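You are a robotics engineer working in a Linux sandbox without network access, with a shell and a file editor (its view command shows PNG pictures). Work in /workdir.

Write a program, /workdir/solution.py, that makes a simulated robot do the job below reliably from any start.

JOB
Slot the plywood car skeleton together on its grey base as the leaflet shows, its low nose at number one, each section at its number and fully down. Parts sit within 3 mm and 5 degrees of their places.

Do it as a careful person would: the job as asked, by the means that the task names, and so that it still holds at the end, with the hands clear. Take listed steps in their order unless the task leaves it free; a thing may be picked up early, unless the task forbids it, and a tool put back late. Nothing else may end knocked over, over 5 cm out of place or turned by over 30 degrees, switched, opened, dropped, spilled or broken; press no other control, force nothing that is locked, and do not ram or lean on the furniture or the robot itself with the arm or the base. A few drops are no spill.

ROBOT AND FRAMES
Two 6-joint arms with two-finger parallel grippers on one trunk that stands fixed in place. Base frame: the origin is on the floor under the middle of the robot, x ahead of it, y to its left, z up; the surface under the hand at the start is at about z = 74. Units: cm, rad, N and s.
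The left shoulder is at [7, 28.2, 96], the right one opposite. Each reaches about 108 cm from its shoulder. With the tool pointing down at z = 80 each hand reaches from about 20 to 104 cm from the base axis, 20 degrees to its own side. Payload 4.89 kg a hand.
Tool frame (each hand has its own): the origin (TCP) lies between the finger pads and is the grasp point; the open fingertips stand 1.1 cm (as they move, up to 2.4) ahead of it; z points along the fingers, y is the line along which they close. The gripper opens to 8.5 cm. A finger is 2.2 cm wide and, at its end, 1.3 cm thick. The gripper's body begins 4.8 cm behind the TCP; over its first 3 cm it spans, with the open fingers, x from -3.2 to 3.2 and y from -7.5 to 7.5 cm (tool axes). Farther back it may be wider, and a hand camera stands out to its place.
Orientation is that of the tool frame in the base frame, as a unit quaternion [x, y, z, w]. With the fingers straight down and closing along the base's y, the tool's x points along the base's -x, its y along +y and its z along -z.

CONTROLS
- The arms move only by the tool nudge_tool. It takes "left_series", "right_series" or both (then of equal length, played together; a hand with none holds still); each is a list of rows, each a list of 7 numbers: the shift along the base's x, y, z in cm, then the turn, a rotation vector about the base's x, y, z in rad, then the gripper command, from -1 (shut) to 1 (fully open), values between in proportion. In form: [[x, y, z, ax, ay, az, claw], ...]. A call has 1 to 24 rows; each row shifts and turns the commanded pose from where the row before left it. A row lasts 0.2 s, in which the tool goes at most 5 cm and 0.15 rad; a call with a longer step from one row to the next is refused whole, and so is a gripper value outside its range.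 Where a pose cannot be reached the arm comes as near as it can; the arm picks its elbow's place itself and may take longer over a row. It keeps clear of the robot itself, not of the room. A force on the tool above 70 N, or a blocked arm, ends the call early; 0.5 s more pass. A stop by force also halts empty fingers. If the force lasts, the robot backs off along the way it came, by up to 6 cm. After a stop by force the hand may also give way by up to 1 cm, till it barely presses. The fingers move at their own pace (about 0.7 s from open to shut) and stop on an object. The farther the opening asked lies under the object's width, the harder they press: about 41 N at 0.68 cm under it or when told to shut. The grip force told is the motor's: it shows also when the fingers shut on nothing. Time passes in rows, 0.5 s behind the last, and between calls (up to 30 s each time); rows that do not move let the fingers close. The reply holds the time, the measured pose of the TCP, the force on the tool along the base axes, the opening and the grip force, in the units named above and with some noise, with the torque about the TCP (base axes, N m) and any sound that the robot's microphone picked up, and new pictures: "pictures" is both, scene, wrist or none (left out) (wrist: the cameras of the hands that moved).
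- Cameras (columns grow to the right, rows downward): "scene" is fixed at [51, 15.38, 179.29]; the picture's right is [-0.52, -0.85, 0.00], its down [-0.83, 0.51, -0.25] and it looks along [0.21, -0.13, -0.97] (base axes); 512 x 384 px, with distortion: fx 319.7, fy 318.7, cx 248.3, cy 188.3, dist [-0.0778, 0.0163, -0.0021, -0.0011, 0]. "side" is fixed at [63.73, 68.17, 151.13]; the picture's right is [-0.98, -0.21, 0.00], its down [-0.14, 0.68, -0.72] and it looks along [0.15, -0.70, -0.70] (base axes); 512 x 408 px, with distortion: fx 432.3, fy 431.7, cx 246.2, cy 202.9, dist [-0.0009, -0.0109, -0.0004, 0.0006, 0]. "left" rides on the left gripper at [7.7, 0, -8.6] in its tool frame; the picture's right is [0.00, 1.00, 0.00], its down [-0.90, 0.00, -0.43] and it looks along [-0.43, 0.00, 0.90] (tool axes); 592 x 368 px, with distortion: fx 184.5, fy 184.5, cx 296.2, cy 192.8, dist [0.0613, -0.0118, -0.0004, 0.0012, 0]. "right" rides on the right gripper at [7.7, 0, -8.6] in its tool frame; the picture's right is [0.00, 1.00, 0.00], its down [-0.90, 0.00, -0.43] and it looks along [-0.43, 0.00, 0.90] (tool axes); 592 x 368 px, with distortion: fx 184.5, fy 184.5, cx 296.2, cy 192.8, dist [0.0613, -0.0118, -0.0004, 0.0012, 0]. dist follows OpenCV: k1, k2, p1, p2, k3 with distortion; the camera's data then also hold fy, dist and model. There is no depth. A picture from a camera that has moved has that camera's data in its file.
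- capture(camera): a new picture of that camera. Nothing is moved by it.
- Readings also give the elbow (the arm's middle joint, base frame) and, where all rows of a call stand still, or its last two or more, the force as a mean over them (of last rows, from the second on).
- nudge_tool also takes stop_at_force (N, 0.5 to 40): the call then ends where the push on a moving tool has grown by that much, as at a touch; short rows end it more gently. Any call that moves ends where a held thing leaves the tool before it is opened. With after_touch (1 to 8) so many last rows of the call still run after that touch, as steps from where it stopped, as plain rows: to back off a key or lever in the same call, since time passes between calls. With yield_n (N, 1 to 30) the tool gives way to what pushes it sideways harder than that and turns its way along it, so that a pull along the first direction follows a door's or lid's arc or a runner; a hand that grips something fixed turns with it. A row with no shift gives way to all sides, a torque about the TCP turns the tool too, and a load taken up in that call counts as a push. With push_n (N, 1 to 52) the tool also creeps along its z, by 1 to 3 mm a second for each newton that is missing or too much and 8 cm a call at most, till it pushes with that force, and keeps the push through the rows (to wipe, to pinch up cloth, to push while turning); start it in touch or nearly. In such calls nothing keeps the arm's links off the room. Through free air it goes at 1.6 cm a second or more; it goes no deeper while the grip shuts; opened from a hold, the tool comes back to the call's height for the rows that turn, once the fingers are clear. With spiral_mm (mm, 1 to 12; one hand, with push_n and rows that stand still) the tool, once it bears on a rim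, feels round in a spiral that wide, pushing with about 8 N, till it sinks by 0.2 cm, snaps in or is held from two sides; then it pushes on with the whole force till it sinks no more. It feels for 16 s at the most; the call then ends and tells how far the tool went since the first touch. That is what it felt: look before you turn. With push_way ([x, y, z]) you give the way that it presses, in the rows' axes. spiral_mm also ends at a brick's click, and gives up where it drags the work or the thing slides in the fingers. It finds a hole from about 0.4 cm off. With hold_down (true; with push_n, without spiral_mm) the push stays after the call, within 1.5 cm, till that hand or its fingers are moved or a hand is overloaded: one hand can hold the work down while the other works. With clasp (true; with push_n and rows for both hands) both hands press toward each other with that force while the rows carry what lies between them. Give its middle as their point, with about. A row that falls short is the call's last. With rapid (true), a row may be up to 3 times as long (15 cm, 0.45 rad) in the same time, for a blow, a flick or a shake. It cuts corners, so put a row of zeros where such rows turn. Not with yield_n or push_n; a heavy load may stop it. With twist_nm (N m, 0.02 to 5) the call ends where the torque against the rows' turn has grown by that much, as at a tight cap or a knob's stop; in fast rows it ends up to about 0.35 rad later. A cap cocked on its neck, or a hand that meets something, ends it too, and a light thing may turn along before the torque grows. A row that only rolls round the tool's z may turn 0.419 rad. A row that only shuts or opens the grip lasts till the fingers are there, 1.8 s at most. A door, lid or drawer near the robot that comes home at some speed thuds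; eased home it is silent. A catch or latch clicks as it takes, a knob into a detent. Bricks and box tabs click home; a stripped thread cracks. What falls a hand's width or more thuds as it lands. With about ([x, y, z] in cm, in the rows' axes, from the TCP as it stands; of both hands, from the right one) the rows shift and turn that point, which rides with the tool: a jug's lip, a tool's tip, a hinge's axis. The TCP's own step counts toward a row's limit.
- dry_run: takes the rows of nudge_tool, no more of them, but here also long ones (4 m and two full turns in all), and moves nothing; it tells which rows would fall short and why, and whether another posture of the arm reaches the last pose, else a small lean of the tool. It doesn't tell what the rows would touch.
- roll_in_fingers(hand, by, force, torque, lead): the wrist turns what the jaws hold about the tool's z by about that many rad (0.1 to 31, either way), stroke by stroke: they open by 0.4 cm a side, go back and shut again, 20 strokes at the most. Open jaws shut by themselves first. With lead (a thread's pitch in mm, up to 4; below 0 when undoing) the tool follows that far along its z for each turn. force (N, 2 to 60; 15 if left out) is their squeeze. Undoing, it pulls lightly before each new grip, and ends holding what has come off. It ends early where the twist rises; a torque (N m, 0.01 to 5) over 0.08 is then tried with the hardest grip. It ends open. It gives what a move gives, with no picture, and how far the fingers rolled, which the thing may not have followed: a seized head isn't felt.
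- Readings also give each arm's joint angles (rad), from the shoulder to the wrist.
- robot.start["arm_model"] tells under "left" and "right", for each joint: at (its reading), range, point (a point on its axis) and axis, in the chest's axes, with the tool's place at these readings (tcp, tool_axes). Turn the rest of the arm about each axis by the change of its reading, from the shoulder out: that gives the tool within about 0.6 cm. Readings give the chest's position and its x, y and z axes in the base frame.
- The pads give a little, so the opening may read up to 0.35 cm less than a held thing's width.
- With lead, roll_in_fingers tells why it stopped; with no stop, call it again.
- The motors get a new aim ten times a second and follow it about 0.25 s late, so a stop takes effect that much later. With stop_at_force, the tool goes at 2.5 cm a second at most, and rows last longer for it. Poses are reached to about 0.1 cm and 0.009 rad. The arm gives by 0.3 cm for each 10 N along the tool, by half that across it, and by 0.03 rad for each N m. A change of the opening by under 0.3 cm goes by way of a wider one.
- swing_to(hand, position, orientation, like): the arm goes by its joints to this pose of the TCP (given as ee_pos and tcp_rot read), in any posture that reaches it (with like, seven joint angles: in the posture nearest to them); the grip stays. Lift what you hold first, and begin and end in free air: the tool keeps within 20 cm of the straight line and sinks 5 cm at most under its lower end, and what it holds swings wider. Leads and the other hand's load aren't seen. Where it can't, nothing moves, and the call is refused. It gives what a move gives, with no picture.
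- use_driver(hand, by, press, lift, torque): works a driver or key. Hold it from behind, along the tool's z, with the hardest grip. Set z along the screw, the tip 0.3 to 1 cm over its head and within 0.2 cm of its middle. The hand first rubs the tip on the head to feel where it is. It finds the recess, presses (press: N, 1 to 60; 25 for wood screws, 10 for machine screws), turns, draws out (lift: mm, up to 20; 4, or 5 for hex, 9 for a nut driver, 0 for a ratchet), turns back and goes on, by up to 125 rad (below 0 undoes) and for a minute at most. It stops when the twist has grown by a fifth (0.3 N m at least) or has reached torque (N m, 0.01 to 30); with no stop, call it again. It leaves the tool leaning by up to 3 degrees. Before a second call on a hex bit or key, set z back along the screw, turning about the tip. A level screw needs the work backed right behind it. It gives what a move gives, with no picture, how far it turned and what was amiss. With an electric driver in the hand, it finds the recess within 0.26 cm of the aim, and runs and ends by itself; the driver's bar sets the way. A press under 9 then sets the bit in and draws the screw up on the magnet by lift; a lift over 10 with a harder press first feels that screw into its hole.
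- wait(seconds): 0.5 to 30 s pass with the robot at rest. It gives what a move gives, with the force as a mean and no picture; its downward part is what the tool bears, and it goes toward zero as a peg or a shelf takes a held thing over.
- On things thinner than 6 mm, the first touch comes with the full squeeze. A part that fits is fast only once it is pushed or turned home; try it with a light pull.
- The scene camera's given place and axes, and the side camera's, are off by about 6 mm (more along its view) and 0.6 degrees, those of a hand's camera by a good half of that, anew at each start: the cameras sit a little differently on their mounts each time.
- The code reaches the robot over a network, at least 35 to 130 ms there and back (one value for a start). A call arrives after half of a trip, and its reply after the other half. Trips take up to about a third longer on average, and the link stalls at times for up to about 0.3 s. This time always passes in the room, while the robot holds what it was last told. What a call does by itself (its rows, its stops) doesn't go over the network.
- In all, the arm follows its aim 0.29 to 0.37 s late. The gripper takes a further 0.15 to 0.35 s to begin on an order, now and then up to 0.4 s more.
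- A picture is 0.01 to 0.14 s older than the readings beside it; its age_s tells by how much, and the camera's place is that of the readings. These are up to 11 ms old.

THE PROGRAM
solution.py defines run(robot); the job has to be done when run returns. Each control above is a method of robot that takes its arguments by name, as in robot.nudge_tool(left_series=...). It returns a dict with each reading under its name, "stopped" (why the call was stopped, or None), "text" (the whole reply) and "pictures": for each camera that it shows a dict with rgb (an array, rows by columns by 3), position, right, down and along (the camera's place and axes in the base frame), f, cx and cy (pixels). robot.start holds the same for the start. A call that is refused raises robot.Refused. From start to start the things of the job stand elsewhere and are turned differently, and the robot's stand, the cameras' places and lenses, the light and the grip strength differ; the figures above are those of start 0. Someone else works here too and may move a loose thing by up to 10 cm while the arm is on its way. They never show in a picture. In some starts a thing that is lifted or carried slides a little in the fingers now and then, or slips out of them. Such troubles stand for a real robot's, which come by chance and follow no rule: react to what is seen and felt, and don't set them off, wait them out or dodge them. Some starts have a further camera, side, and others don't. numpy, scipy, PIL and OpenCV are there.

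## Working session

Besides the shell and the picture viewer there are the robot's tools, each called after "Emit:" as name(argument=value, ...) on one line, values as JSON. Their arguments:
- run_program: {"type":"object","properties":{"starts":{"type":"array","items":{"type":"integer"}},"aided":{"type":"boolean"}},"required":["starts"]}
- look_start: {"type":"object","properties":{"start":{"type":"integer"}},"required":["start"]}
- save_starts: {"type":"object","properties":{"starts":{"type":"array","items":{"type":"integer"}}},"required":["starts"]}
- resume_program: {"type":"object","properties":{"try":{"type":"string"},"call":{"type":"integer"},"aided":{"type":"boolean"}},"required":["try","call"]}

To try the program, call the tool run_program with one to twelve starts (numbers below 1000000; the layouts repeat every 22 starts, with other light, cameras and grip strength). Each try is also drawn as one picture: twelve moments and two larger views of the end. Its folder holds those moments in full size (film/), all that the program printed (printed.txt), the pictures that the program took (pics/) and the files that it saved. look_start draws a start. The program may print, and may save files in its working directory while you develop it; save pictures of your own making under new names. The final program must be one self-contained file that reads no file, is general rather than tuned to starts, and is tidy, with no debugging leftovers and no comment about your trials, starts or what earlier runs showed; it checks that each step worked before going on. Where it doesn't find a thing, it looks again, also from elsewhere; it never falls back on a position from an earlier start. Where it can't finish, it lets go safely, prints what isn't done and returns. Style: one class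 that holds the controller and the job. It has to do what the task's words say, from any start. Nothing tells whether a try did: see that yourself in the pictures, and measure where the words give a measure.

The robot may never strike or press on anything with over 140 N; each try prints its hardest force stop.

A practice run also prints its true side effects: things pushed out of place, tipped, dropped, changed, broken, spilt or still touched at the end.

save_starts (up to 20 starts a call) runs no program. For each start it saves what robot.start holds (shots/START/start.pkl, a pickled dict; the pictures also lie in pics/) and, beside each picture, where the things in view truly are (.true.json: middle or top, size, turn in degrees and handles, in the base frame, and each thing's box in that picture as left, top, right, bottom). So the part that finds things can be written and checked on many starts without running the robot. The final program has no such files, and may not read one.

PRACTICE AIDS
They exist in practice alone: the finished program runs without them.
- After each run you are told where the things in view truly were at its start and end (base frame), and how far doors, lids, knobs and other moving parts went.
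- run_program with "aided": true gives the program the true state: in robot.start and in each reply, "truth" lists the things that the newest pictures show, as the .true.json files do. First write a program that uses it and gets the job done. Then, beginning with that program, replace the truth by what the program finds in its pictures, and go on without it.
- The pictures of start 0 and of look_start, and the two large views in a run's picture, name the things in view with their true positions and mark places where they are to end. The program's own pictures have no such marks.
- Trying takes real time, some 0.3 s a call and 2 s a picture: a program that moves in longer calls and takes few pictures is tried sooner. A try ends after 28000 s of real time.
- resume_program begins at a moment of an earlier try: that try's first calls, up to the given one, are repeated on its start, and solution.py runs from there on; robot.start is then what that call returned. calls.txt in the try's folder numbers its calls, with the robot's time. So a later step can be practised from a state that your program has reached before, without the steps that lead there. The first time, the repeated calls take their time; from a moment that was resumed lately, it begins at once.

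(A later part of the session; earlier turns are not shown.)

```bash
cd /workdir && ls runs/028_start71/ov_166* runs/028_start71/ov_174* runs/028_start71/ov_185*; python3 - <<'E'
import cv2,glob,numpy as np
fs=sorted(glob.glob('runs/028_start71/ov_166*')+glob.glob('runs/028_start71/ov_174*')+glob.glob('runs/028_start71/ov_185*'))
ims=[cv2.imread(f) for f in fs]
ims=[cv2.resize(i,None,fx=520/i.shape[1],fy=520/i.shape[1]) for i in ims]
H=max(i.shape[0] for i in ims)
cv2.imwrite('w/a.png',np.hstack([np.pad(i,((0,H-i.shape[0]),(0,0),(0,0))) for i in ims]))
E
grep -h -A1 "capture" runs/028_start*/log.txt | grep -c fit_wheel
for r in runs/028_start*; do grep -B1 -A0 "fit_wheel" $r/log.txt | grep -E "fit_wheel.* (3\.[6-9]|4\.[0-2])[0-9 ]*\] x" | cut -c1-130; done
```

```text
runs/028_start71/ov_166_435_wheel.jpg
runs/028_start71/ov_174_436_wheel.jpg
runs/028_start71/ov_185_437_wheel.jpg
201
   fit_wheel  share 0.23 moved [ 0.12  0.37 -0.14] [ -1.1   -0.   -13.12]  at [-31.1    4.23   3.94] x[-0.64, -0.03, 0.77] y[0.05,
   fit_wheel  share 0.0 moved [0. 0. 0.] [-0. -0.  0.]  at [ 36.93 -23.46   3.99] x[0.6, 0.47, 0.65] y[-0.43, 0.87, -0.23] z[-0.68
   fit_wheel  share 0.0 moved [-0.  0.  0.] [ 0. -0. -0.]  at [ 32.58 -16.11   3.88] x[-0.51, -0.83, 0.25] y[0.3, 0.11, 0.95] z[-0
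   fit_wheel  share 0.32 moved [-0.41  0.08  0.19] [ 8.42  0.   -8.9 ]  at [33.54 21.28  4.05] x[0.05, -0.66, 0.75] y[-0.9, -0.35,
   fit_wheel  share 0.84 moved [-0.02  0.22 -0.07] [-16.92   0.     6.32]  at [35.53 88.38  4.04] x[-0.69, 0.62, 0.38] y[-0.47, 0.
   fit_wheel  share 0.36 moved [ 0.61  0.11 -0.04] [-7.17 -0.    0.21]  at [32.18 19.61  3.7 ] x[-0.1, 0.83, -0.56] y[-0.01, 0.56,
   fit_wheel  share 0.0 moved [ 0.  0. -0.] [-0. -0. -0.]  at [ 36.11 -35.67   3.92] x[0.6, 0.4, 0.69] y[-0.35, 0.91, -0.23] z[-0.
   fit_wheel  share 0.0 moved [ 0. -0. -0.] [ 0. -0. -0.]  at [-14.33 -26.33   3.93] x[-0.96, 0.24, 0.12] y[0.09, -0.13, 0.99] z[0
   fit_wheel  share 0.47 moved [-0.59  0.16  0.08] [-6.54  0.    5.71]  at [ 34.72 -22.46   4.01] x[-0.42, -0.86, 0.3] y[0.36, 0.1
   fit_wheel  share 0.14 moved [ 0.15 -0.01 -0.02] [-1.88 -0.    0.03]  at [62.31 37.26  4.17] x[-0.46, 0.88, 0.09] y[-0.3, -0.25,
   fit_wheel  share 0.33 moved [-0.1  -0.15  0.03] [ 2.19 -0.    5.07]  at [ 53.37 -10.7    4.29] x[-0.06, -0.88, 0.47] y[-0.07, 0
   fit_wheel  share 0.0 moved [0. 0. 0.] [-0.  0. -0.]  at [ 45.4  -22.39   4.29] x[-0.44, 0.06, -0.9] y[-0.58, 0.74, 0.34] z[0.68
   fit_wheel  share 0.27 moved [0.52 0.31 0.08] [-6.07  0.    9.37]  at [-2.32 16.23  3.66] x[0.66, 0.43, -0.61] y[0.72, -0.61, 0.
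   fit_wheel  share 0.44 moved [-0.1  -0.08  0.03] [-4.08 -0.    4.74]  at [ 3.62 16.04  4.29] x[-0.75, 0.66, -0.01] y[-0.4, -0.46
   fit_wheel  share 0.1 moved [0.07 0.   0.01] [-0.04 -0.   -0.02]  at [35.43  3.77  4.28] x[0.14, 0.75, 0.65] y[-0.37, -0.57, 0.7
   fit_wheel  share 0.58 moved [ 0.28 -0.18 -0.21] [-7.59  0.    5.21]  at [ 22.36 -25.14   3.93] x[-0.44, 0.84, -0.32] y[-0.87, -
   fit_wheel  share 0.34 moved [ 0.37 -0.06  0.14] [-3.91  0.   -4.31]  at [ 50.61 -27.31   3.78] x[-0.32, 0.94, 0.13] y[-0.73, -0
   fit_wheel  share 0.85 moved [-0.06 -0.11  0.1 ] [ 0.43  0.   -0.23]  at [ 7.47 10.39  4.08] x[0.0, 1.0, 0.0] y[-1.0, 0.0, 0.0] 
   fit_wheel  share 0.83 moved [-0.13 -0.02 -0.  ] [ 0.03 -0.   -0.24]  at [-5.4  10.68  3.96] x[-0.01, -1.0, -0.0] y[1.0, -0.01, 
   fit_wheel  share 0.83 moved [0.11 0.01 0.01] [-1.14  0.   -0.41]  at [ -5.23 -10.38   4.06] x[0.01, 1.0, 0.0] y[-1.0, 0.01, -0.
   fit_wheel  share 0.69 moved [ 0.01 -0.54  1.13] [ 3.86 -0.   -0.01]  at [  7.77 -10.89   3.65] x[0.01, 0.94, 0.35] y[1.0, 0.0, 
   fit_wheel  share 0.21 moved [-0.06  0.09 -0.23] [-2.5   0.    6.75]  at [  2.72 -15.55   3.68] x[-0.19, -0.97, 0.14] y[0.92, -0
   fit_wheel  share 0.29 moved [-0.01  0.12  0.34] [-6.32  0.    0.04]  at [  2.7  -15.59   3.66] x[-0.3, -0.95, 0.1] y[0.35, -0.0
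   fit_wheel  share 0.56 moved [ 0.02 -0.47 -0.96] [-3.79  0.   -0.86]  at [ 7.86 10.82  3.83] x[0.01, -0.93, 0.37] y[1.0, -0.01, 
   fit_wheel  share 0.69 moved [-0.19 -0.09 -0.09] [-3.21  0.   -2.33]  at [ 10.2  -16.84   3.68] x[-0.8, -0.14, -0.59] y[-0.57, -
   fit_wheel  share 0.61 moved [-0.22  0.02  0.31] [ 7.7  -0.   -4.17]  at [ 10.05 -17.45   4.13] x[-0.81, -0.22, -0.54] y[-0.13, 
   fit_wheel  share 0.37 moved [-0.32 -0.03 -0.01] [0.14 0.   3.68]  at [-36.46   7.93   4.16] x[-0.55, 0.82, -0.17] y[-0.18, 0.09
   fit_wheel  share 0.08 moved [ 0.06 -0.15  0.03] [-5.11 -0.    8.12]  at [-10.31 -12.92   4.22] x[-0.38, -0.84, -0.38] y[-0.63, 
   fit_wheel  share 0.47 moved [0.3  0.14 0.02] [6.35 0.   6.65]  at [ 38.62 -20.97   3.61] x[-0.5, -0.85, 0.13] y[-0.54, 0.19, -0
   fit_wheel  share 0.0 moved [0. 0. 0.] [-0.  0. -0.]  at [ 63.99 -93.29   3.63] x[-0.76, -0.46, -0.46] y[-0.6, 0.22, 0.77] z[-0.
   fit_wheel  share 0.05 moved [-0.38 -0.33  0.17] [2.52 0.   3.92]  at [19.93 53.65  4.05] x[-0.53, 0.11, -0.84] y[0.24, -0.93, -
   fit_wheel  share 0.0 moved [ 0.  0. -0.] [-0.  0.  0.]  at [ 40.84 -29.98   3.71] x[0.17, -0.4, 0.9] y[-0.98, -0.17, 0.11] z[0.
   fit_wheel  share 0.3 moved [-0.81 -0.15 -0.36] [-0.41  0.   13.6 ]  at [-0.55 15.54  4.08] x[-0.57, -0.17, 0.81] y[0.23, 0.91, 
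   fit_wheel  share 0.9 moved [ 0.08  0.12 -0.13] [ 3.71 -0.    0.22]  at [ 7.33 10.5   3.62] x[-0.01, 1.0, 0.0] y[-1.0, -0.01, 0.
   fit_wheel  share 0.77 moved [-0.03  0.05  0.01] [0.26 0.   0.19]  at [  7.37 -10.47   3.99] x[-0.01, 1.0, 0.01] y[-1.0, -0.01, 
   fit_wheel  share 0.97 moved [-0.03  0.03  0.01] [-0.37  0.    0.24]  at [-5.49 10.42  4.1 ] x[-0.0, 1.0, -0.0] y[-1.0, -0.0, -0
   fit_wheel  share 0.87 moved [0.08 0.09 0.09] [-0.44 -0.    0.15]  at [ -5.51 -10.43   3.92] x[-0.0, 1.0, 0.0] y[-1.0, -0.0, -0.
   fit_wheel  share 0.0 moved [ 0. -0. -0.] [-0.  0.  0.]  at [28.25 28.57  3.88] x[-0.49, -0.4, -0.77] y[-0.83, 0.49, 0.28] z[0.2
   fit_wheel  share 0.07 moved [-0.01  0.26 -0.14] [-2.99 -0.    0.31]  at [27.64 29.34  3.89] x[-0.49, -0.41, -0.77] y[0.38, -0.9
   fit_wheel  share 0.0 moved [0. 0. 0.] [ 0. -0.  0.]  at [ 39.31 -30.47   3.98] x[0.25, -0.33, 0.91] y[0.43, 0.88, 0.2] z[-0.87,
   fit_wheel  share 0.27 moved [-0.65  0.02  0.02] [5.77 0.   5.74]  at [26.1  71.71  3.6 ] x[-0.85, 0.48, -0.22] y[-0.11, -0.57, 
   fit_wheel  share 0.57 moved [ 0.13 -0.28 -0.22] [-20.62   0.   -17.05]  at [  7.92 -29.54   3.71] x[-0.83, -0.42, -0.37] y[-0.3
   fit_wheel  share 0.53 moved [ 0.19 -0.19 -0.13] [13.82 -0.   -0.63]  at [ -7.22 -28.14   3.6 ] x[-0.53, -0.24, 0.81] y[-0.41, 0
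   fit_wheel  share 0.0 moved [-0.  0.  0.] [-0. -0. -0.]  at [-76.33 -79.17   4.24] x[0.82, -0.57, 0.09] y[0.55, 0.7, -0.46] z[0.
   fit_wheel  share 0.0 moved [ 0.  0. -0.] [-0.  0. -0.]  at [47.3  32.03  3.72] x[-0.52, 0.79, 0.33] y[-0.04, -0.42, 0.91] z[0.8
   fit_wheel  share 0.0 moved [ 0. -0.  0.] [0. 0. 0.]  at [ 33.17 -33.04   3.89] x[0.61, 0.44, 0.66] y[-0.66, -0.18, 0.73] z[0.44
   fit_wheel  share 0.0 moved [-0. -0.  0.] [ 0.  0. -0.]  at [  8.55 -29.32   4.15] x[0.89, 0.42, -0.15] y[-0.43, 0.9, -0.05] z[0
   fit_wheel  share 0.51 moved [ 0.16 -0.2   0.07] [10.31  0.   -0.01]  at [ 25.36 -25.18   3.61] x[0.06, -0.57, 0.82] y[-0.99, -0
   fit_wheel  share 0.47 moved [-0.18  0.   -0.12] [-9.08  0.   -1.67]  at [  8.18 -32.82   3.94] x[-0.81, -0.39, -0.44] y[0.03, -
   fit_wheel  share 0.44 moved [ 0.01 -0.29  0.47] [12.51 -0.    0.35]  at [  8.56 -34.03   3.94] x[-0.81, -0.41, -0.42] y[-0.4, 0
   fit_wheel  share 0.0 moved [ 0. -0.  0.] [-0.  0.  0.]  at [57.2  45.09  3.62] x[0.56, -0.31, 0.77] y[-0.72, 0.27, 0.64] z[-0.4
   fit_wheel  share 0.0 moved [0. 0. 0.] [-0. -0.  0.]  at [56.87 45.94  4.21] x[0.56, -0.31, 0.77] y[-0.25, -0.95, -0.2] z[0.79, 
   fit_wheel  share 0.0 moved [-0. -0. -0.] [ 0.  0. -0.]  at [47.38 -8.43  4.21] x[0.57, 0.67, 0.47] y[-0.6, -0.06, 0.8] z[0.57, 
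   fit_wheel  share 0.41 moved [-0.62 -0.08 -0.2 ] [  3.35  -0.   -21.74]  at [-0.74 15.6   4.11] x[-0.62, -0.6, 0.5] y[-0.18, 0.7
   fit_wheel  share 0.43 moved [ 0.25 -0.17 -0.08] [-9.75 -0.    1.59]  at [  6.5  -31.16   3.72] x[0.67, 0.29, 0.68] y[-0.32, 0.9
   fit_wheel  share 0.0 moved [0. 0. 0.] [-0.  0. -0.]  at [57.93 25.77  4.28] x[-0.6, 0.44, -0.67] y[-0.26, -0.9, -0.35] z[-0.76,
   fit_wheel  share 0.43 moved [-0.18 -0.01 -0.16] [-9.88  0.   -1.22]  at [  8.4  -32.94   3.72] x[-0.82, -0.38, -0.43] y[0.06, -
   fit_wheel  share 0.51 moved [-0.15 -0.23  0.34] [12.65 -0.    0.11]  at [  8.83 -34.07   3.91] x[-0.82, -0.4, -0.42] y[-0.39, 0
   fit_wheel  share 0.51 moved [ 0.21 -0.24  0.11] [12.37  0.    0.08]  at [ 23.4  -28.29   4.27] x[-0.06, 0.99, -0.09] y[-0.06, 0
   fit_wheel  share 0.33 moved [-0.26  0.16 -0.03] [-1.32  0.    4.81]  at [25.8  15.63  4.25] x[-0.57, 0.57, 0.6] y[-0.82, -0.31,
   fit_wheel  share 0.87 moved [0.01 0.02 0.05] [ 0.08 -0.   -0.05]  at [ 7.36 10.53  4.02] x[-0.01, -1.0, 0.0] y[1.0, -0.01, -0.0
   fit_wheel  share 0.97 moved [-0.05  0.06 -0.04] [0.6  0.   0.27]  at [  7.37 -10.67   3.92] x[-0.01, 1.0, 0.0] y[-1.0, -0.01, 0
   fit_wheel  share 0.94 moved [-0.06  0.02  0.03] [0.53 0.   0.08]  at [-5.41 10.45  3.97] x[-0.0, 1.0, -0.0] y[-1.0, -0.0, -0.0]
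   fit_wheel  share 0.83 moved [-0.01  0.06  0.04] [-1.48  0.   -0.04]  at [ -5.36 -10.55   3.79] x[0.0, 1.0, 0.0] y[-1.0, 0.0, -0
   fit_wheel  share 0.25 moved [-0.38  0.03 -0.04] [ 0.11 -0.   -0.35]  at [ 76.09 -15.67   3.78] x[-0.08, -0.75, 0.65] y[-0.52, 0
   fit_wheel  share 0.0 moved [-0.  0.  0.] [-0. -0.  0.]  at [56.69 24.14  4.09] x[-0.57, 0.36, -0.74] y[-0.65, 0.35, 0.67] z[0.5
   fit_wheel  share 0.51 moved [-0.18 -0.29 -0.78] [-2.11  0.   -2.89]  at [  9.02 -11.06   3.67] x[0.04, 0.94, 0.33] y[-0.61, -0.
   fit_wheel  share 0.0 moved [ 0. -0. -0.] [-0. -0. -0.]  at [55.63 45.09  3.74] x[0.58, -0.35, 0.74] y[-0.7, 0.24, 0.67] z[-0.41
   fit_wheel  share 0.67 moved [ 0.01 -0.77 -1.39] [-5.16 -0.   -0.56]  at [ 7.74 10.89  3.61] x[0.0, -0.94, 0.35] y[1.0, -0.01, -
   fit_wheel  share 0.21 moved [0.05 0.78 0.23] [ 12.65   0.   -10.31]  at [-14.66  15.52   4.2 ] x[-0.3, 0.75, 0.59] y[0.78, -0.1
   fit_wheel  share 0.0 moved [0. 0. 0.] [-0. -0. -0.]  at [-48.26 -50.22   3.61] x[-0.86, 0.5, 0.12] y[0.19, 0.53, -0.82] z[-0.47
   fit_wheel  share 0.38 moved [ 0.23 -0.32 -0.42] [-1.82  0.   -1.32]  at [50.37 21.25  3.66] x[-0.65, 0.76, 0.05] y[-0.4, -0.4, 
   fit_wheel  share 0.0 moved [0. 0. 0.] [-0. -0.  0.]  at [-27.26 -32.05   4.08] x[0.68, -0.63, 0.38] y[0.71, 0.69, -0.12] z[-0.1
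   fit_wheel  share 0.52 moved [-0.03 -0.35  0.28] [10.6  -0.    0.69]  at [ 16.65 -34.95   3.75] x[-0.08, -0.98, 0.19] y[-0.99, 0
   fit_wheel  share 0.08 moved [ 0.07  0.03 -0.02] [0.72 0.   0.74]  at [ 27.23 -30.78   4.05] x[-0.41, -0.8, -0.44] y[0.04, -0.5,
   fit_wheel  share 0.23 moved [-0.03 -0.    0.07] [16.72 -0.   -1.6 ]  at [34.52 19.78  3.89] x[-0.81, 0.21, -0.55] y[-0.52, 0.18
   fit_wheel  share 0.31 moved [-0.3  -0.2  -0.21] [-2.54 -0.   -0.14]  at [-1.33 15.28  4.01] x[-0.6, -0.41, 0.69] y[0.12, 0.8, 0
   fit_wheel  share 0.28 moved [-0.28  0.34 -0.28] [11.75  0.   -1.86]  at [-1.79 16.19  4.18] x[-0.62, -0.39, 0.68] y[0.73, -0.59
   fit_wheel  share 0.13 moved [ 0.39 -0.25  0.34] [  0.11   0.   -23.88]  at [ -8.74 -32.65   3.62] x[-0.75, -0.32, -0.58] y[-0.6
   fit_wheel  share 0.49 moved [ 0.   -0.28  0.19] [11.51 -0.   -0.3 ]  at [ 16.14 -34.85   4.2 ] x[-0.08, -0.98, 0.17] y[-0.99, 0
   fit_wheel  share 0.34 moved [ 0.36 -0.2   0.05] [-3.63  0.   18.9 ]  at [34.55 21.72  4.07] x[-0.82, -0.08, -0.57] y[0.18, -0.9
   fit_wheel  share 0.94 moved [-0.04  0.01  0.06] [ 0.49 -0.   -0.69]  at [ 7.3  10.7   4.07] x[-0.01, -1.0, 0.0] y[1.0, -0.01, 0
   fit_wheel  share 0.91 moved [-0.09 -0.04 -0.08] [-1.15  0.    0.11]  at [  7.3  -10.47   3.83] x[0.01, -1.0, -0.0] y[1.0, 0.01,
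   fit_wheel  share 0.97 moved [ 0.02 -0.08 -0.05] [ 0.5  -0.   -0.19]  at [-5.47 10.71  3.88] x[-0.0, -1.0, 0.01] y[1.0, -0.0, 0.
   fit_wheel  share 0.9 moved [ 0.04 -0.09 -0.04] [ 2.56 -0.   -0.94]  at [ -5.24 -10.45   3.91] x[0.02, 1.0, 0.0] y[-1.0, 0.02, 0
   fit_wheel  share 0.62 moved [ 0.01 -0.54  1.06] [ 4.98 -0.   -1.78]  at [  7.92 -11.     4.02] x[0.0, 0.94, 0.34] y[1.0, 0.01, 
   fit_wheel  share 0.54 moved [-0.17 -0.22 -0.58] [-3.47 -0.   -2.26]  at [  9.15 -11.22   3.98] x[0.06, 0.95, 0.31] y[-0.63, -0.
   fit_wheel  share 0.55 moved [ 0.05 -0.63 -1.21] [-5.74 -0.   -0.84]  at [ 8.02 10.95  4.13] x[0.02, -0.93, 0.36] y[1.0, 0.0, -0
   fit_wheel  share 0.56 moved [ 0.01 -0.65  1.17] [6.11 0.   0.51]  at [ 9.08 10.84  3.66] x[0.03, -0.93, 0.37] y[-0.66, 0.26, 0.
   fit_wheel  share 0.13 moved [ 0.38 -0.26  0.38] [ -3.17  -0.   -26.43]  at [ -8.99 -31.98   4.05] x[-0.73, -0.32, -0.6] y[-0.61
   fit_wheel  share 0.33 moved [-0.12  0.24 -0.17] [2.78 0.   0.  ]  at [31.47 21.36  3.88] x[-0.55, 0.82, -0.17] y[-0.63, -0.54, 
   fit_wheel  share 0.35 moved [ 0.1  -0.29  0.2 ] [0.85 0.   1.55]  at [69.05 20.5   4.09] x[-0.37, 0.76, -0.54] y[-0.51, -0.65, 
   fit_wheel  share 0.92 moved [ 0.06 -0.08  0.05] [ 2.53 -0.   -5.91]  at [  5.32 -19.92   3.63] x[-0.8, -0.5, 0.32] y[-0.54, 0.8
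   fit_wheel  share 0.0 moved [0. 0. 0.] [-0.  0. -0.]  at [-10.95 -16.77   4.06] x[-0.28, 0.36, -0.89] y[0.96, 0.14, -0.25] z[0.0
   fit_wheel  share 0.0 moved [ 0.  0. -0.] [0. 0. 0.]  at [ -6.28 -22.42   3.92] x[-0.42, -0.16, 0.89] y[0.79, 0.41, 0.45] z[-0.4
   fit_wheel  share 0.0 moved [ 0.  0. -0.] [ 0. -0.  0.]  at [ 36.09 -35.19   3.79] x[-0.56, -0.3, -0.77] y[-0.69, -0.34, 0.64] z
   fit_wheel  share 0.0 moved [-0.  0. -0.] [-0. -0.  0.]  at [34.1  44.25  3.68] x[-0.76, 0.44, -0.47] y[-0.35, 0.34, 0.87] z[0.5
   fit_wheel  share 0.15 moved [-0.3  -0.3  -0.26] [-0.48  0.   -3.29]  at [36.56 47.23  3.61] x[0.11, 0.35, 0.93] y[0.11, -0.93, 
   fit_wheel  share 0.11 moved [-0.17 -0.28  0.27] [ 1.4  -0.   -2.05]  at [37.94 46.12  3.92] x[0.15, 0.3, 0.94] y[-0.98, -0.06, 
   fit_wheel  share 0.94 moved [ 0.23 -0.25 -0.09] [11.55  0.   -0.58]  at [38.54 -9.05  4.11] x[-0.19, -0.98, 0.09] y[-0.43, 0.0,
   fit_wheel  share 0.0 moved [ 0.  0. -0.] [ 0. -0. -0.]  at [60.85 18.07  3.69] x[-0.61, 0.64, -0.47] y[-0.53, -0.77, -0.35] z[-
   fit_wheel  share 0.63 moved [-0.17 -0.03  1.02] [-1.32  0.    0.02]  at [39.47 -9.1   3.69] x[-0.19, -0.98, 0.09] y[-0.45, 0.01
   fit_wheel  share 0.0 moved [0. 0. 0.] [ 0. -0. -0.]  at [70.89 30.45  3.74] x[0.35, -0.46, 0.82] y[-0.75, 0.39, 0.53] z[-0.56, 
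   fit_wheel  share 0.0 moved [-0.  0.  0.] [-0.  0.  0.]  at [52.36  2.41  3.61] x[-0.02, 0.89, 0.45] y[0.2, -0.43, 0.88] z[0.98,
   fit_wheel  share 0.0 moved [ 0. -0.  0.] [-0.  0.  0.]  at [58.44 26.27  3.86] x[-0.47, 0.12, -0.88] y[-0.61, 0.67, 0.42] z[0.6
   fit_wheel  share 0.3 moved [0.49 0.58 0.3 ] [-3.42  0.   -4.85]  at [ 32.83 -10.4    3.87] x[-0.33, 0.94, 0.01] y[0.01, -0.01, 
   fit_wheel  share 0.33 moved [-0.44  0.48 -0.19] [ 5.9  -0.    5.48]  at [ 40.04 -13.73   3.81] x[-0.52, -0.04, -0.86] y[-0.19, 
   fit_wheel  share 0.0 moved [ 0. -0.  0.] [-0.  0. -0.]  at [57.78 15.52  4.02] x[-0.6, 0.57, -0.56] y[-0.63, 0.1, 0.77] z[0.5, 
   fit_wheel  share 0.85 moved [-0.04 -0.07  0.13] [0.43 0.   0.07]  at [ 7.39 10.48  4.04] x[-0.0, 1.0, -0.0] y[-1.0, -0.0, 0.01]
   fit_wheel  share 0.93 moved [ 0.01  0.01 -0.09] [ 1.05 -0.    0.27]  at [  7.52 -10.52   3.96] x[-0.01, 1.0, 0.0] y[-1.0, -0.01
   fit_wheel  share 0.82 moved [-0.    0.09  0.1 ] [-0.14 -0.   -0.33]  at [-5.56 10.59  4.09] x[0.01, 1.0, -0.01] y[-1.0, 0.01, 0
   fit_wheel  share 0.86 moved [-0.02  0.03  0.03] [-0.55  0.   -0.18]  at [ -5.38 -10.48   3.88] x[0.0, 1.0, -0.0] y[-1.0, 0.0, -
   fit_wheel  share 0.41 moved [-0.4  -0.25 -0.11] [6.16 0.   6.15]  at [16.76 63.54  3.88] x[-0.86, 0.48, -0.17] y[-0.15, 0.1, 0.
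   fit_wheel  share 0.54 moved [-0.17 -0.51 -1.11] [-3.47 -0.   -2.05]  at [  9.19 -11.19   4.12] x[0.03, 0.94, 0.34] y[-0.62, -0.
< truncated lines 119-221 >
... -0.03] z[0.0
   fit_wheel  share 0.0 moved [-0.  0. -0.] [-0.  0. -0.]  at [35.03 23.25  3.8 ] x[-0.74, 0.67, 0.03] y[-0.61, -0.66, -0.44] z[-0
   fit_wheel  share 0.61 moved [-0.01 -0.6   1.17] [ 4.41 -0.   -0.55]  at [  7.81 -10.84   3.79] x[0.01, 0.93, 0.38] y[1.0, 0.0, 
   fit_wheel  share 0.56 moved [-0.06 -0.34 -0.7 ] [-5.63  0.   -0.77]  at [  9.07 -10.9    3.75] x[0.02, 0.93, 0.37] y[-0.66, -0.
   fit_wheel  share 0.22 moved [ 0.35  0.67 -0.21] [ 2.35 -0.   10.52]  at [  2.46 -15.84   4.27] x[-0.69, 0.01, 0.72] y[0.37, -0.
   fit_wheel  share 0.32 moved [-0.12  0.05 -0.12] [ 8.74  0.   -2.16]  at [  2.64 -16.39   3.9 ] x[-0.76, 0.14, 0.63] y[0.45, 0.8
   fit_wheel  share 0.12 moved [ 0.46 -0.2   0.24] [ -7.14   0.   -16.01]  at [ -9.78 -32.01   4.21] x[-0.84, -0.3, -0.46] y[-0.44
   fit_wheel  share 0.0 moved [ 0. -0.  0.] [-0. -0.  0.]  at [-28.25 -30.71   4.21] x[-0.45, 0.59, -0.67] y[0.89, 0.34, -0.3] z[0
   fit_wheel  share 0.97 moved [-0.04 -0.11  0.03] [3.15 0.   6.65]  at [  5.42 -20.27   3.83] x[-0.94, 0.08, -0.33] y[0.09, 0.99,
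   fit_wheel  share 0.0 moved [-0.  0.  0.] [ 0.  0. -0.]  at [  7.98 -29.62   4.05] x[-0.89, -0.05, -0.45] y[-0.45, 0.15, 0.88] z
   fit_wheel  share 0.04 moved [-0.17  0.15 -0.06] [ 0.29  0.   -0.68]  at [26.76 54.75  3.79] x[-0.36, -0.11, -0.92] y[0.53, -0.8
   fit_wheel  share 0.12 moved [-0.85 -0.7  -0.35] [-6.6  -0.    7.67]  at [28.5  53.74  3.98] x[-0.48, -0.1, -0.87] y[-0.88, 0.08
   fit_wheel  share 0.0 moved [ 0. -0.  0.] [-0.  0.  0.]  at [  7.7  -18.39   4.27] x[-0.82, -0.03, 0.57] y[-0.18, 0.96, -0.21] z
   fit_wheel  share 0.86 moved [-0.07  0.04  0.03] [-0.96 -0.   -0.48]  at [ 7.52 10.57  3.93] x[-0.01, -1.0, 0.0] y[1.0, -0.01, -
   fit_wheel  share 0.92 moved [ 0.11 -0.04 -0.08] [ 0.93  0.   -0.53]  at [  7.49 -10.45   3.82] x[0.01, 1.0, 0.01] y[-1.0, 0.01,
   fit_wheel  share 0.8 moved [-0.05  0.    0.04] [-0.54 -0.   -0.2 ]  at [-5.39 10.61  4.04] x[-0.01, -1.0, 0.0] y[1.0, -0.01, -0
   fit_wheel  share 0.87 moved [0.06 0.05 0.06] [ 0.21  0.   -0.01]  at [ -5.43 -10.41   3.99] x[0.0, 1.0, 0.0] y[-1.0, 0.0, 0.0] 
   fit_wheel  share 0.39 moved [0.02 0.57 0.17] [-13.43   0.    -2.85]  at [ 3.68 15.65  4.15] x[0.19, 0.92, -0.35] y[0.97, -0.12,
   fit_wheel  share 0.28 moved [ 0.23  0.04 -0.06] [20.47  0.    1.79]  at [ 3.97 15.62  3.64] x[0.23, 0.92, -0.31] y[0.09, 0.3, 0
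   fit_wheel  share 0.0 moved [ 0.  0. -0.] [-0. -0.  0.]  at [55.63 21.26  3.72] x[-0.62, 0.63, -0.47] y[-0.64, -0.75, -0.17] z[-
   fit_wheel  share 0.0 moved [-0.  0.  0.] [ 0.  0. -0.]  at [61.6   4.32  4.08] x[-0.05, -0.99, 0.15] y[-0.71, -0.07, -0.7] z[0.
   fit_wheel  share 0.52 moved [-0.15 -0.31 -0.64] [-6.48  0.   -2.35]  at [  9.29 -11.28   4.29] x[0.03, 0.94, 0.35] y[-0.64, -0.
   fit_wheel  share 0.06 moved [ 0.43  0.   -0.04] [ 0.46 -0.    1.18]  at [  2.04 -14.87   4.02] x[-0.67, 0.34, 0.65] y[0.08, -0.
   fit_wheel  share 0.35 moved [-0.24 -0.   -0.05] [ 2.34  0.   -2.35]  at [  2.13 -16.2    3.81] x[-0.7, 0.33, 0.63] y[0.62, 0.73
   fit_wheel  share 0.21 moved [ 0.18 -0.01 -0.18] [-0.3  -0.   -0.79]  at [ -1.4  -22.36   4.08] x[-0.79, -0.59, -0.15] y[-0.33, 
   fit_wheel  share 0.0 moved [ 0. -0.  0.] [-0.  0. -0.]  at [-17.24  -8.98   3.85] x[-0.42, -0.45, 0.79] y[-0.62, 0.78, 0.11] z[
   fit_wheel  share 0.0 moved [ 0.   -0.07  0.03] [ 0.96 -0.    0.16]  at [-18.33  -8.06   3.79] x[-0.42, -0.45, 0.79] y[0.87, -0.
   fit_wheel  share 0.24 moved [ 0.04 -0.21  0.15] [0.56 0.   4.05]  at [ 1.8  -7.04  4.28] x[-0.97, 0.09, 0.21] y[0.23, 0.26, 0.9
   fit_wheel  share 0.0 moved [-0.  0.  0.] [ 0.  0. -0.]  at [26.79 33.26  4.18] x[-0.51, 0.61, 0.61] y[-0.86, -0.31, -0.41] z[-0
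   fit_wheel  share 0.0 moved [0. 0. 0.] [ 0. -0. -0.]  at [48.43 32.2   3.95] x[-0.68, 0.7, -0.23] y[-0.17, 0.16, 0.97] z[0.71, 0
   fit_wheel  share 0.15 moved [0.03 0.05 0.13] [ -2.83   0.   -19.81]  at [-23.72  11.08   3.78] x[-0.55, -0.83, 0.11] y[-0.18, 0
   fit_wheel  share 0.32 moved [0.3  0.19 0.03] [-5.35  0.   13.55]  at [30.15 19.05  3.61] x[-0.62, 0.78, -0.09] y[-0.09, 0.05, 1
   fit_wheel  share 0.33 moved [ 0.22  0.31 -0.14] [ 0.54  0.   -7.99]  at [30.38 19.4   4.24] x[-0.51, 0.83, -0.24] y[-0.58, -0.5
   fit_wheel  share 0.29 moved [ 0.05  0.16 -0.14] [ -7.71   0.   -14.99]  at [31.66 19.44  3.84] x[-0.76, 0.64, 0.12] y[-0.54, -0
   fit_wheel  share 0.19 moved [-0.34 -0.    0.01] [-3.8  0.  -2.8]  at [36.77 -7.12  3.78] x[0.0, 0.87, 0.5] y[-0.99, 0.08, -0.14
   fit_wheel  share 0.35 moved [ 0.11 -0.03 -0.03] [4.19 0.   4.99]  at [  7.52 -37.33   4.17] x[-0.91, 0.33, 0.26] y[0.14, 0.82, 
   fit_wheel  share 0.0 moved [0. 0. 0.] [ 0.  0. -0.]  at [-12.72 -14.12   3.66] x[-0.55, -0.28, 0.78] y[0.15, 0.89, 0.43] z[-0.8
   fit_wheel  share 0.0 moved [ 0.  0. -0.] [-0. -0.  0.]  at [-12.75 -12.83   4.1 ] x[-0.55, -0.28, 0.78] y[0.2, -0.96, -0.2] z[0
   fit_wheel  share 0.3 moved [ 0.56 -0.02  0.05] [3.61 0.   4.82]  at [ 39.31 -19.39   3.62] x[-0.5, -0.05, -0.87] y[-0.21, -0.96
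   fit_wheel  share 0.25 moved [-0.24  0.01  0.06] [ 1.54 -0.    2.58]  at [31.   17.65  3.69] x[-0.89, 0.46, -0.03] y[-0.05, -0.0
   fit_wheel  share 0.0 moved [0. 0. 0.] [ 0. -0.  0.]  at [ 24.4  -14.27   4.16] x[-0.89, 0.45, 0.02] y[-0.43, -0.85, -0.31] z[-0
   fit_wheel  share 0.0 moved [0.01 0.01 0.  ] [-0.07  0.    0.09]  at [ 22.58 -30.32   3.69] x[-0.46, -0.89, -0.0] y[-0.64, 0.33,
   fit_wheel  share 0.81 moved [-0.06 -0.02  0.04] [-0.21 -0.    0.46]  at [ 7.44 10.5   4.03] x[-0.01, 1.0, -0.01] y[-1.0, -0.01,
   fit_wheel  share 0.97 moved [-0.01 -0.01 -0.1 ] [ 1.23 -0.    0.45]  at [  7.61 -10.55   3.75] x[-0.0, 1.0, 0.0] y[-1.0, -0.0, 
   fit_wheel  share 0.97 moved [-0.04  0.04 -0.01] [-1.47  0.   -0.05]  at [-5.36 10.54  3.83] x[0.01, 1.0, -0.01] y[-1.0, 0.01, -
   fit_wheel  share 1.0 moved [-0.02  0.09 -0.05] [3.32 0.   0.39]  at [ -5.47 -10.49   3.78] x[-0.01, 1.0, -0.01] y[-1.0, -0.01, 
   fit_wheel  share 1.0 moved [ 0.02 -0.    0.  ] [-0.41 -0.   -0.3 ]  at [-7.55  0.04  3.9 ] x[0.0, 1.0, 0.01] y[-1.0, 0.0, -0.0]
   fit_wheel  share 0.65 moved [-0.54  0.7  -0.16] [-7.15  0.   -0.59]  at [ 13.55 -10.41   3.95] x[-0.01, -1.0, 0.04] y[0.93, -0.
   fit_wheel  share 0.61 moved [-0.74 -0.36  0.54] [ 9.33 -0.    0.05]  at [ 14.61 -10.22   3.76] x[-0.01, -1.0, 0.04] y[-0.94, -0
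   fit_wheel  share 0.47 moved [ 0.45  0.15 -0.14] [ 0.68 -0.    4.29]  at [15.16 19.48  4.27] x[-0.35, -0.34, -0.87] y[-0.93, -0.
   fit_wheel  share 0.62 moved [ 0.03 -0.62 -1.18] [-4.2   0.   -0.92]  at [ 7.9  10.88  3.78] x[0.01, -0.93, 0.37] y[1.0, -0.01, 
   fit_wheel  share 0.87 moved [0.02 0.02 0.08] [-0.78 -0.   -0.4 ]  at [ -5.36 -10.57   3.95] x[0.01, 1.0, 0.0] y[-1.0, 0.01, -0.
   fit_wheel  share 0.21 moved [-0.13 -0.02 -0.03] [-0.55  0.    0.09]  at [ 45.52 -11.51   4.28] x[0.37, 0.69, 0.63] y[-0.81, -0.
   fit_wheel  share 0.1 moved [0.25 0.32 0.09] [-10.1   -0.     5.63]  at [ 17.52 -26.68   3.95] x[-0.91, -0.38, -0.15] y[-0.35, 0
   fit_wheel  share 0.64 moved [ 0.   -0.45  0.89] [3.58 0.   0.1 ]  at [  7.75 -10.95   3.75] x[0.01, 0.93, 0.38] y[1.0, 0.0, -0.
   fit_wheel  share 0.66 moved [-0.03 -0.72 -1.36] [-4.16  0.   -0.26]  at [ 7.83 10.89  3.71] x[-0.0, -0.93, 0.37] y[1.0, -0.01, 
   fit_wheel  share 0.17 moved [ 0.12 -0.09 -0.23] [-21.76   0.     4.66]  at [-12.8   -0.72   3.93] x[-0.83, 0.53, 0.2] y[0.01, -
   fit_wheel  share 0.4 moved [-0.37 -0.63  0.61] [-28.43  -0.     5.67]  at [-3.29 -6.92  3.99] x[-0.96, 0.27, 0.02] y[0.01, -0.0
   fit_wheel  share 0.48 moved [-0.16  0.47 -0.28] [-27.89   0.    -3.92]  at [117.91  62.59   4.06] x[-0.59, 0.77, -0.24] y[0.02,
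   fit_wheel  share 0.0 moved [0. 0. 0.] [ 0. -0.  0.]  at [29.07 32.34  4.1 ] x[-0.27, 0.55, 0.79] y[-0.96, -0.14, -0.24] z[-0.02
   fit_wheel  share 0.31 moved [-0.11  0.02  0.06] [-1.56 -0.    1.37]  at [  9.5 -23.6   4.2] x[0.78, 0.14, 0.61] y[-0.63, 0.08, 
   fit_wheel  share 0.0 moved [0. 0. 0.] [-0.  0. -0.]  at [ 33.07 -38.42   3.91] x[-0.12, 0.33, -0.94] y[0.66, 0.73, 0.17] z[0.75
   fit_wheel  share 0.0 moved [-0.  0. -0.] [-0. -0. -0.]  at [ 34.13 -37.55   4.08] x[-0.12, 0.33, -0.94] y[-0.86, -0.51, -0.07] 
   fit_wheel  share 0.63 moved [-0.02  0.14  0.03] [12.12  0.    1.54]  at [25.14 54.37  4.1 ] x[-0.77, 0.64, -0.04] y[0.08, 0.16,
   fit_wheel  share 0.3 moved [-0.32  0.03  0.08] [ 4.09  0.   -2.51]  at [33.49 15.01  4.23] x[-0.85, 0.51, -0.11] y[-0.12, 0.01,
   fit_wheel  share 0.4 moved [ 0.24 -0.15  0.02] [-10.36  -0.    -0.51]  at [ 15.12 -31.16   3.99] x[0.61, 0.47, 0.65] y[-0.51, 0
   fit_wheel  share 0.26 moved [ 0.36 -0.   -0.  ] [-3.31  0.   -7.69]  at [33.96 -3.97  4.21] x[0.03, -0.91, -0.4] y[-0.69, 0.27,
   fit_wheel  share 0.22 moved [-0.63 -0.29 -0.26] [26.68 -0.    5.33]  at [ -7.1  -35.76   3.86] x[-0.94, -0.2, -0.28] y[0.01, 0.
   fit_wheel  share 0.27 moved [-0.01 -0.08  0.15] [  9.29  -0.   -13.71]  at [ 34.03 -18.71   4.15] x[0.35, -0.22, 0.91] y[-0.32,
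   fit_wheel  share 0.42 moved [0.03 0.48 0.16] [16.36 -0.   -0.28]  at [ 34.23 -17.81   4.13] x[0.29, 0.0, 0.96] y[-0.27, -0.96, 
   fit_wheel  share 0.39 moved [0.63 0.05 0.01] [ 5.2   0.   -6.25]  at [ 34.62 -10.38   4.27] x[-0.09, 0.93, 0.37] y[0.28, -0.33,
   fit_wheel  share 0.79 moved [-0.78  0.21 -0.03] [-10.79  -0.    -0.35]  at [ 54.92 -28.31   3.68] x[-0.02, -1.0, 0.09] y[0.38, 
   fit_wheel  share 0.45 moved [-0.03 -0.49  0.04] [ 1.87 -0.   13.04]  at [ 55.92 -25.05   3.71] x[-0.5, 0.86, -0.09] y[-0.48, -0
   fit_wheel  share 0.88 moved [-0.01 -0.08 -0.02] [-0.58 -0.    0.5 ]  at [ 7.64 10.41  3.91] x[-0.01, 1.0, 0.0] y[-1.0, -0.01, -
   fit_wheel  share 0.97 moved [-0.02 -0.03 -0.04] [ 1.3  -0.    0.05]  at [  7.51 -10.48   3.75] x[0.0, 1.0, -0.0] y[-1.0, 0.0, 0
   fit_wheel  share 0.94 moved [ 0.06  0.09 -0.01] [-0.83 -0.    1.06]  at [-5.37 10.45  3.92] x[0.02, -1.0, 0.0] y[1.0, 0.02, -0.
   fit_wheel  share 0.85 moved [-0.01 -0.   -0.  ] [-1.09 -0.    0.16]  at [ -5.39 -10.58   3.82] x[-0.0, 1.0, 0.0] y[-1.0, -0.0, 
   fit_wheel  share 0.49 moved [-0.19 -0.39 -0.87] [-4.83 -0.   -2.97]  at [  9.31 -11.22   4.2 ] x[0.04, 0.94, 0.35] y[-0.65, -0.
   fit_wheel  share 0.0 moved [0. 0. 0.] [0. 0. 0.]  at [20.97 38.01  3.79] x[-0.1, 0.33, 0.94] y[0.96, -0.23, 0.18] z[0.28, 0.92,
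   fit_wheel  share 0.0 moved [ 0.  0. -0.] [ 0.  0. -0.]  at [22.32 37.99  3.95] x[-0.1, 0.33, 0.94] y[-0.98, -0.2, -0.04] z[0.17
   fit_wheel  share 0.0 moved [ 0. -0. -0.] [-0.  0. -0.]  at [47.54 -0.99  4.11] x[-0.11, -0.96, 0.25] y[0.21, 0.23, 0.95] z[-0.9
   fit_wheel  share 0.53 moved [-0.05 -0.5   0.92] [ 5.7  -0.   -1.06]  at [ 9.09 11.01  3.9 ] x[0.02, -0.94, 0.35] y[-0.64, 0.26,
   fit_wheel  share 0.23 moved [0.18 1.89 0.92] [32.68  0.   15.  ]  at [ -6.38 -35.78   4.19] x[-0.76, -0.55, 0.35] y[-0.49, 0.12
   fit_wheel  share 0.44 moved [ 0.46  0.02 -0.07] [2.32 0.   2.16]  at [32.4  -4.12  3.8 ] x[-0.08, 0.99, 0.07] y[0.09, -0.06, 0.
   fit_wheel  share 0.27 moved [ 0.14 -0.06  0.19] [15.29  0.   -9.42]  at [ 35.04 -18.9    3.9 ] x[0.33, -0.15, 0.93] y[-0.39, 0.
   fit_wheel  share 0.4 moved [-0.04  0.49  0.18] [12.26  0.   -0.22]  at [ 35.27 -18.03   3.63] x[0.29, 0.01, 0.96] y[-0.27, -0.9
   fit_wheel  share 0.18 moved [ 0.35 -0.17 -0.33] [12.96  0.   42.2 ]  at [-12.43  -7.88   4.05] x[-0.68, 0.72, 0.17] y[-0.09, -0
   fit_wheel  share 0.0 moved [ 0. -0. -0.] [-0. -0. -0.]  at [31.14  8.55  3.8 ] x[-0.59, 0.04, -0.81] y[0.13, 0.99, -0.05] z[0.8
   fit_wheel  share 0.0 moved [-0.  0.  0.] [-0.  0.  0.]  at [ 74.27 -59.32   3.85] x[-0.71, -0.51, -0.49] y[-0.14, 0.78, -0.61] 
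   fit_wheel  share 0.0 moved [-0. -0.  0.] [ 0. -0.  0.]  at [ 38.98 -23.55   3.61] x[-0.66, -0.68, 0.32] y[-0.62, 0.25, -0.74] z
   fit_wheel  share 0.36 moved [-0.23 -0.1  -0.11] [ 9.3  -0.    7.75]  at [32.89 23.5   4.01] x[-0.87, 0.39, -0.31] y[-0.32, 0.04
   fit_wheel  share 0.0 moved [ 0. -0.  0.] [-0.  0. -0.]  at [11.8   9.02  3.87] x[-0.38, -0.52, -0.77] y[-0.9, 0.38, 0.19] z[0.2
   fit_wheel  share 0.0 moved [0. 0. 0.] [0. 0. 0.]  at [10.7   9.8   3.89] x[-0.38, -0.52, -0.77] y[0.66, -0.73, 0.17] z[-0.65, -
   fit_wheel  share 0.0 moved [-0.02  0.09 -0.04] [ 0.55 -0.   -0.24]  at [ 63.88 -41.69   3.7 ] x[0.45, 0.4, 0.8] y[-0.37, 0.9, -
   fit_wheel  share 0.48 moved [ 0.46 -0.19  0.06] [-4.26  0.   16.68]  at [35.07 29.03  3.6 ] x[-0.8, -0.05, -0.6] y[0.26, -0.93,
   fit_wheel  share 0.71 moved [-0.3   0.23 -0.52] [ 12.61   0.   -12.58]  at [27.94 -9.83  3.7 ] x[-0.68, -0.6, -0.42] y[-0.57, 0
   fit_wheel  share 0.85 moved [-0.23 -0.07  0.07] [ 5.31 -0.   -3.02]  at [ 27.94 -10.04   3.96] x[-0.75, -0.63, -0.22] y[-0.62, 
   fit_wheel  share 0.87 moved [-0.23  0.05  0.3 ] [ 6.76 -0.   -5.87]  at [ 28.51 -18.96   3.81] x[-0.77, -0.21, -0.61] y[-0.11, 
   fit_wheel  share 0.26 moved [ 0.25 -0.27 -0.07] [ 4.46 -0.    4.67]  at [33.29 14.91  4.19] x[-0.68, 0.53, 0.5] y[0.39, -0.31, 
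   fit_wheel  share 0.17 moved [ 0.05 -0.   -0.  ] [0.09 0.   1.27]  at [ 25.57 -13.34   3.94] x[-0.45, -0.41, -0.79] y[0.12, -0.9
   fit_wheel  share 0.73 moved [0.34 0.26 0.14] [6.83 0.   3.33]  at [ 25.92 -14.29   3.85] x[-0.49, -0.35, -0.8] y[-0.67, 0.74, 0
   fit_wheel  share 0.35 moved [ 0.06 -0.08  0.03] [-17.03   0.    -2.28]  at [ 26.93 -13.04   3.92] x[-0.53, -0.46, -0.71] y[0.57
   fit_wheel  share 0.54 moved [-0.15 -0.09  0.05] [ 6.99 -0.   -1.6 ]  at [53.66 49.47  3.92] x[-0.37, -0.05, -0.93] y[0.35, -0.9
   fit_wheel  share 0.22 moved [-0.2  -0.48 -0.29] [-10.53   0.   -20.32]  at [ 29.45 -21.47   4.14] x[-0.45, 0.86, 0.24] y[0.16, 
   fit_wheel  share 0.9 moved [ 0.03 -0.06  0.  ] [-1.62  0.   -0.04]  at [ 7.55 10.59  3.99] x[0.01, 1.0, 0.0] y[-1.0, 0.01, -0.0
   fit_wheel  share 0.97 moved [-0.04 -0.01 -0.01] [-0.75 -0.    0.06]  at [  7.35 -10.47   3.86] x[0.0, -1.0, 0.01] y[1.0, 0.0, -
   fit_wheel  share 0.95 moved [-0.01  0.06 -0.08] [-0.43  0.   -0.01]  at [-5.45 10.46  3.84] x[0.0, 1.0, 0.0] y[-1.0, 0.0, -0.01
   fit_wheel  share 0.84 moved [0.01 0.05 0.02] [-0.88  0.    0.52]  at [ -5.41 -10.61   3.89] x[-0.02, 1.0, -0.0] y[-1.0, -0.02, 
   fit_wheel  share 0.0 moved [ 0.02 -0.01 -0.01] [ 0.    0.   -0.01]  at [ 32.54 -36.74   4.04] x[-0.38, -0.66, 0.65] y[-0.93, 0.
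   fit_wheel  share 0.6 moved [ 0.03 -0.49  1.01] [ 4.15  0.   -0.22]  at [  7.84 -11.04   3.91] x[0.01, 0.93, 0.37] y[1.0, 0.0, -
   fit_wheel  share 0.24 moved [ 0.1  -0.38 -0.14] [13.69  0.   -2.46]  at [33.37 15.05  3.82] x[-0.71, 0.57, 0.41] y[0.38, -0.18,
   fit_wheel  share 0.56 moved [ 0.03 -0.5  -0.99] [-5.25  0.   -0.5 ]  at [ 8.   10.89  4.09] x[-0.0, -0.93, 0.38] y[1.0, -0.01, 
   fit_wheel  share 0.52 moved [ 0.   -0.4   0.75] [5.64 0.   0.08]  at [ 9.18 10.82  3.82] x[0.01, -0.93, 0.38] y[-0.66, 0.28, 0.
   fit_wheel  share 0.23 moved [-0.54 -0.12 -0.08] [14.28 -0.   10.8 ]  at [ -7.35 -35.49   3.6 ] x[-0.95, -0.14, -0.27] y[-0.01, 
   fit_wheel  share 0.31 moved [-0.28 -0.16 -0.07] [-1.63  0.   -5.41]  at [ 34.83 -25.14   4.25] x[-0.23, -0.97, 0.12] y[-0.55, 0
```

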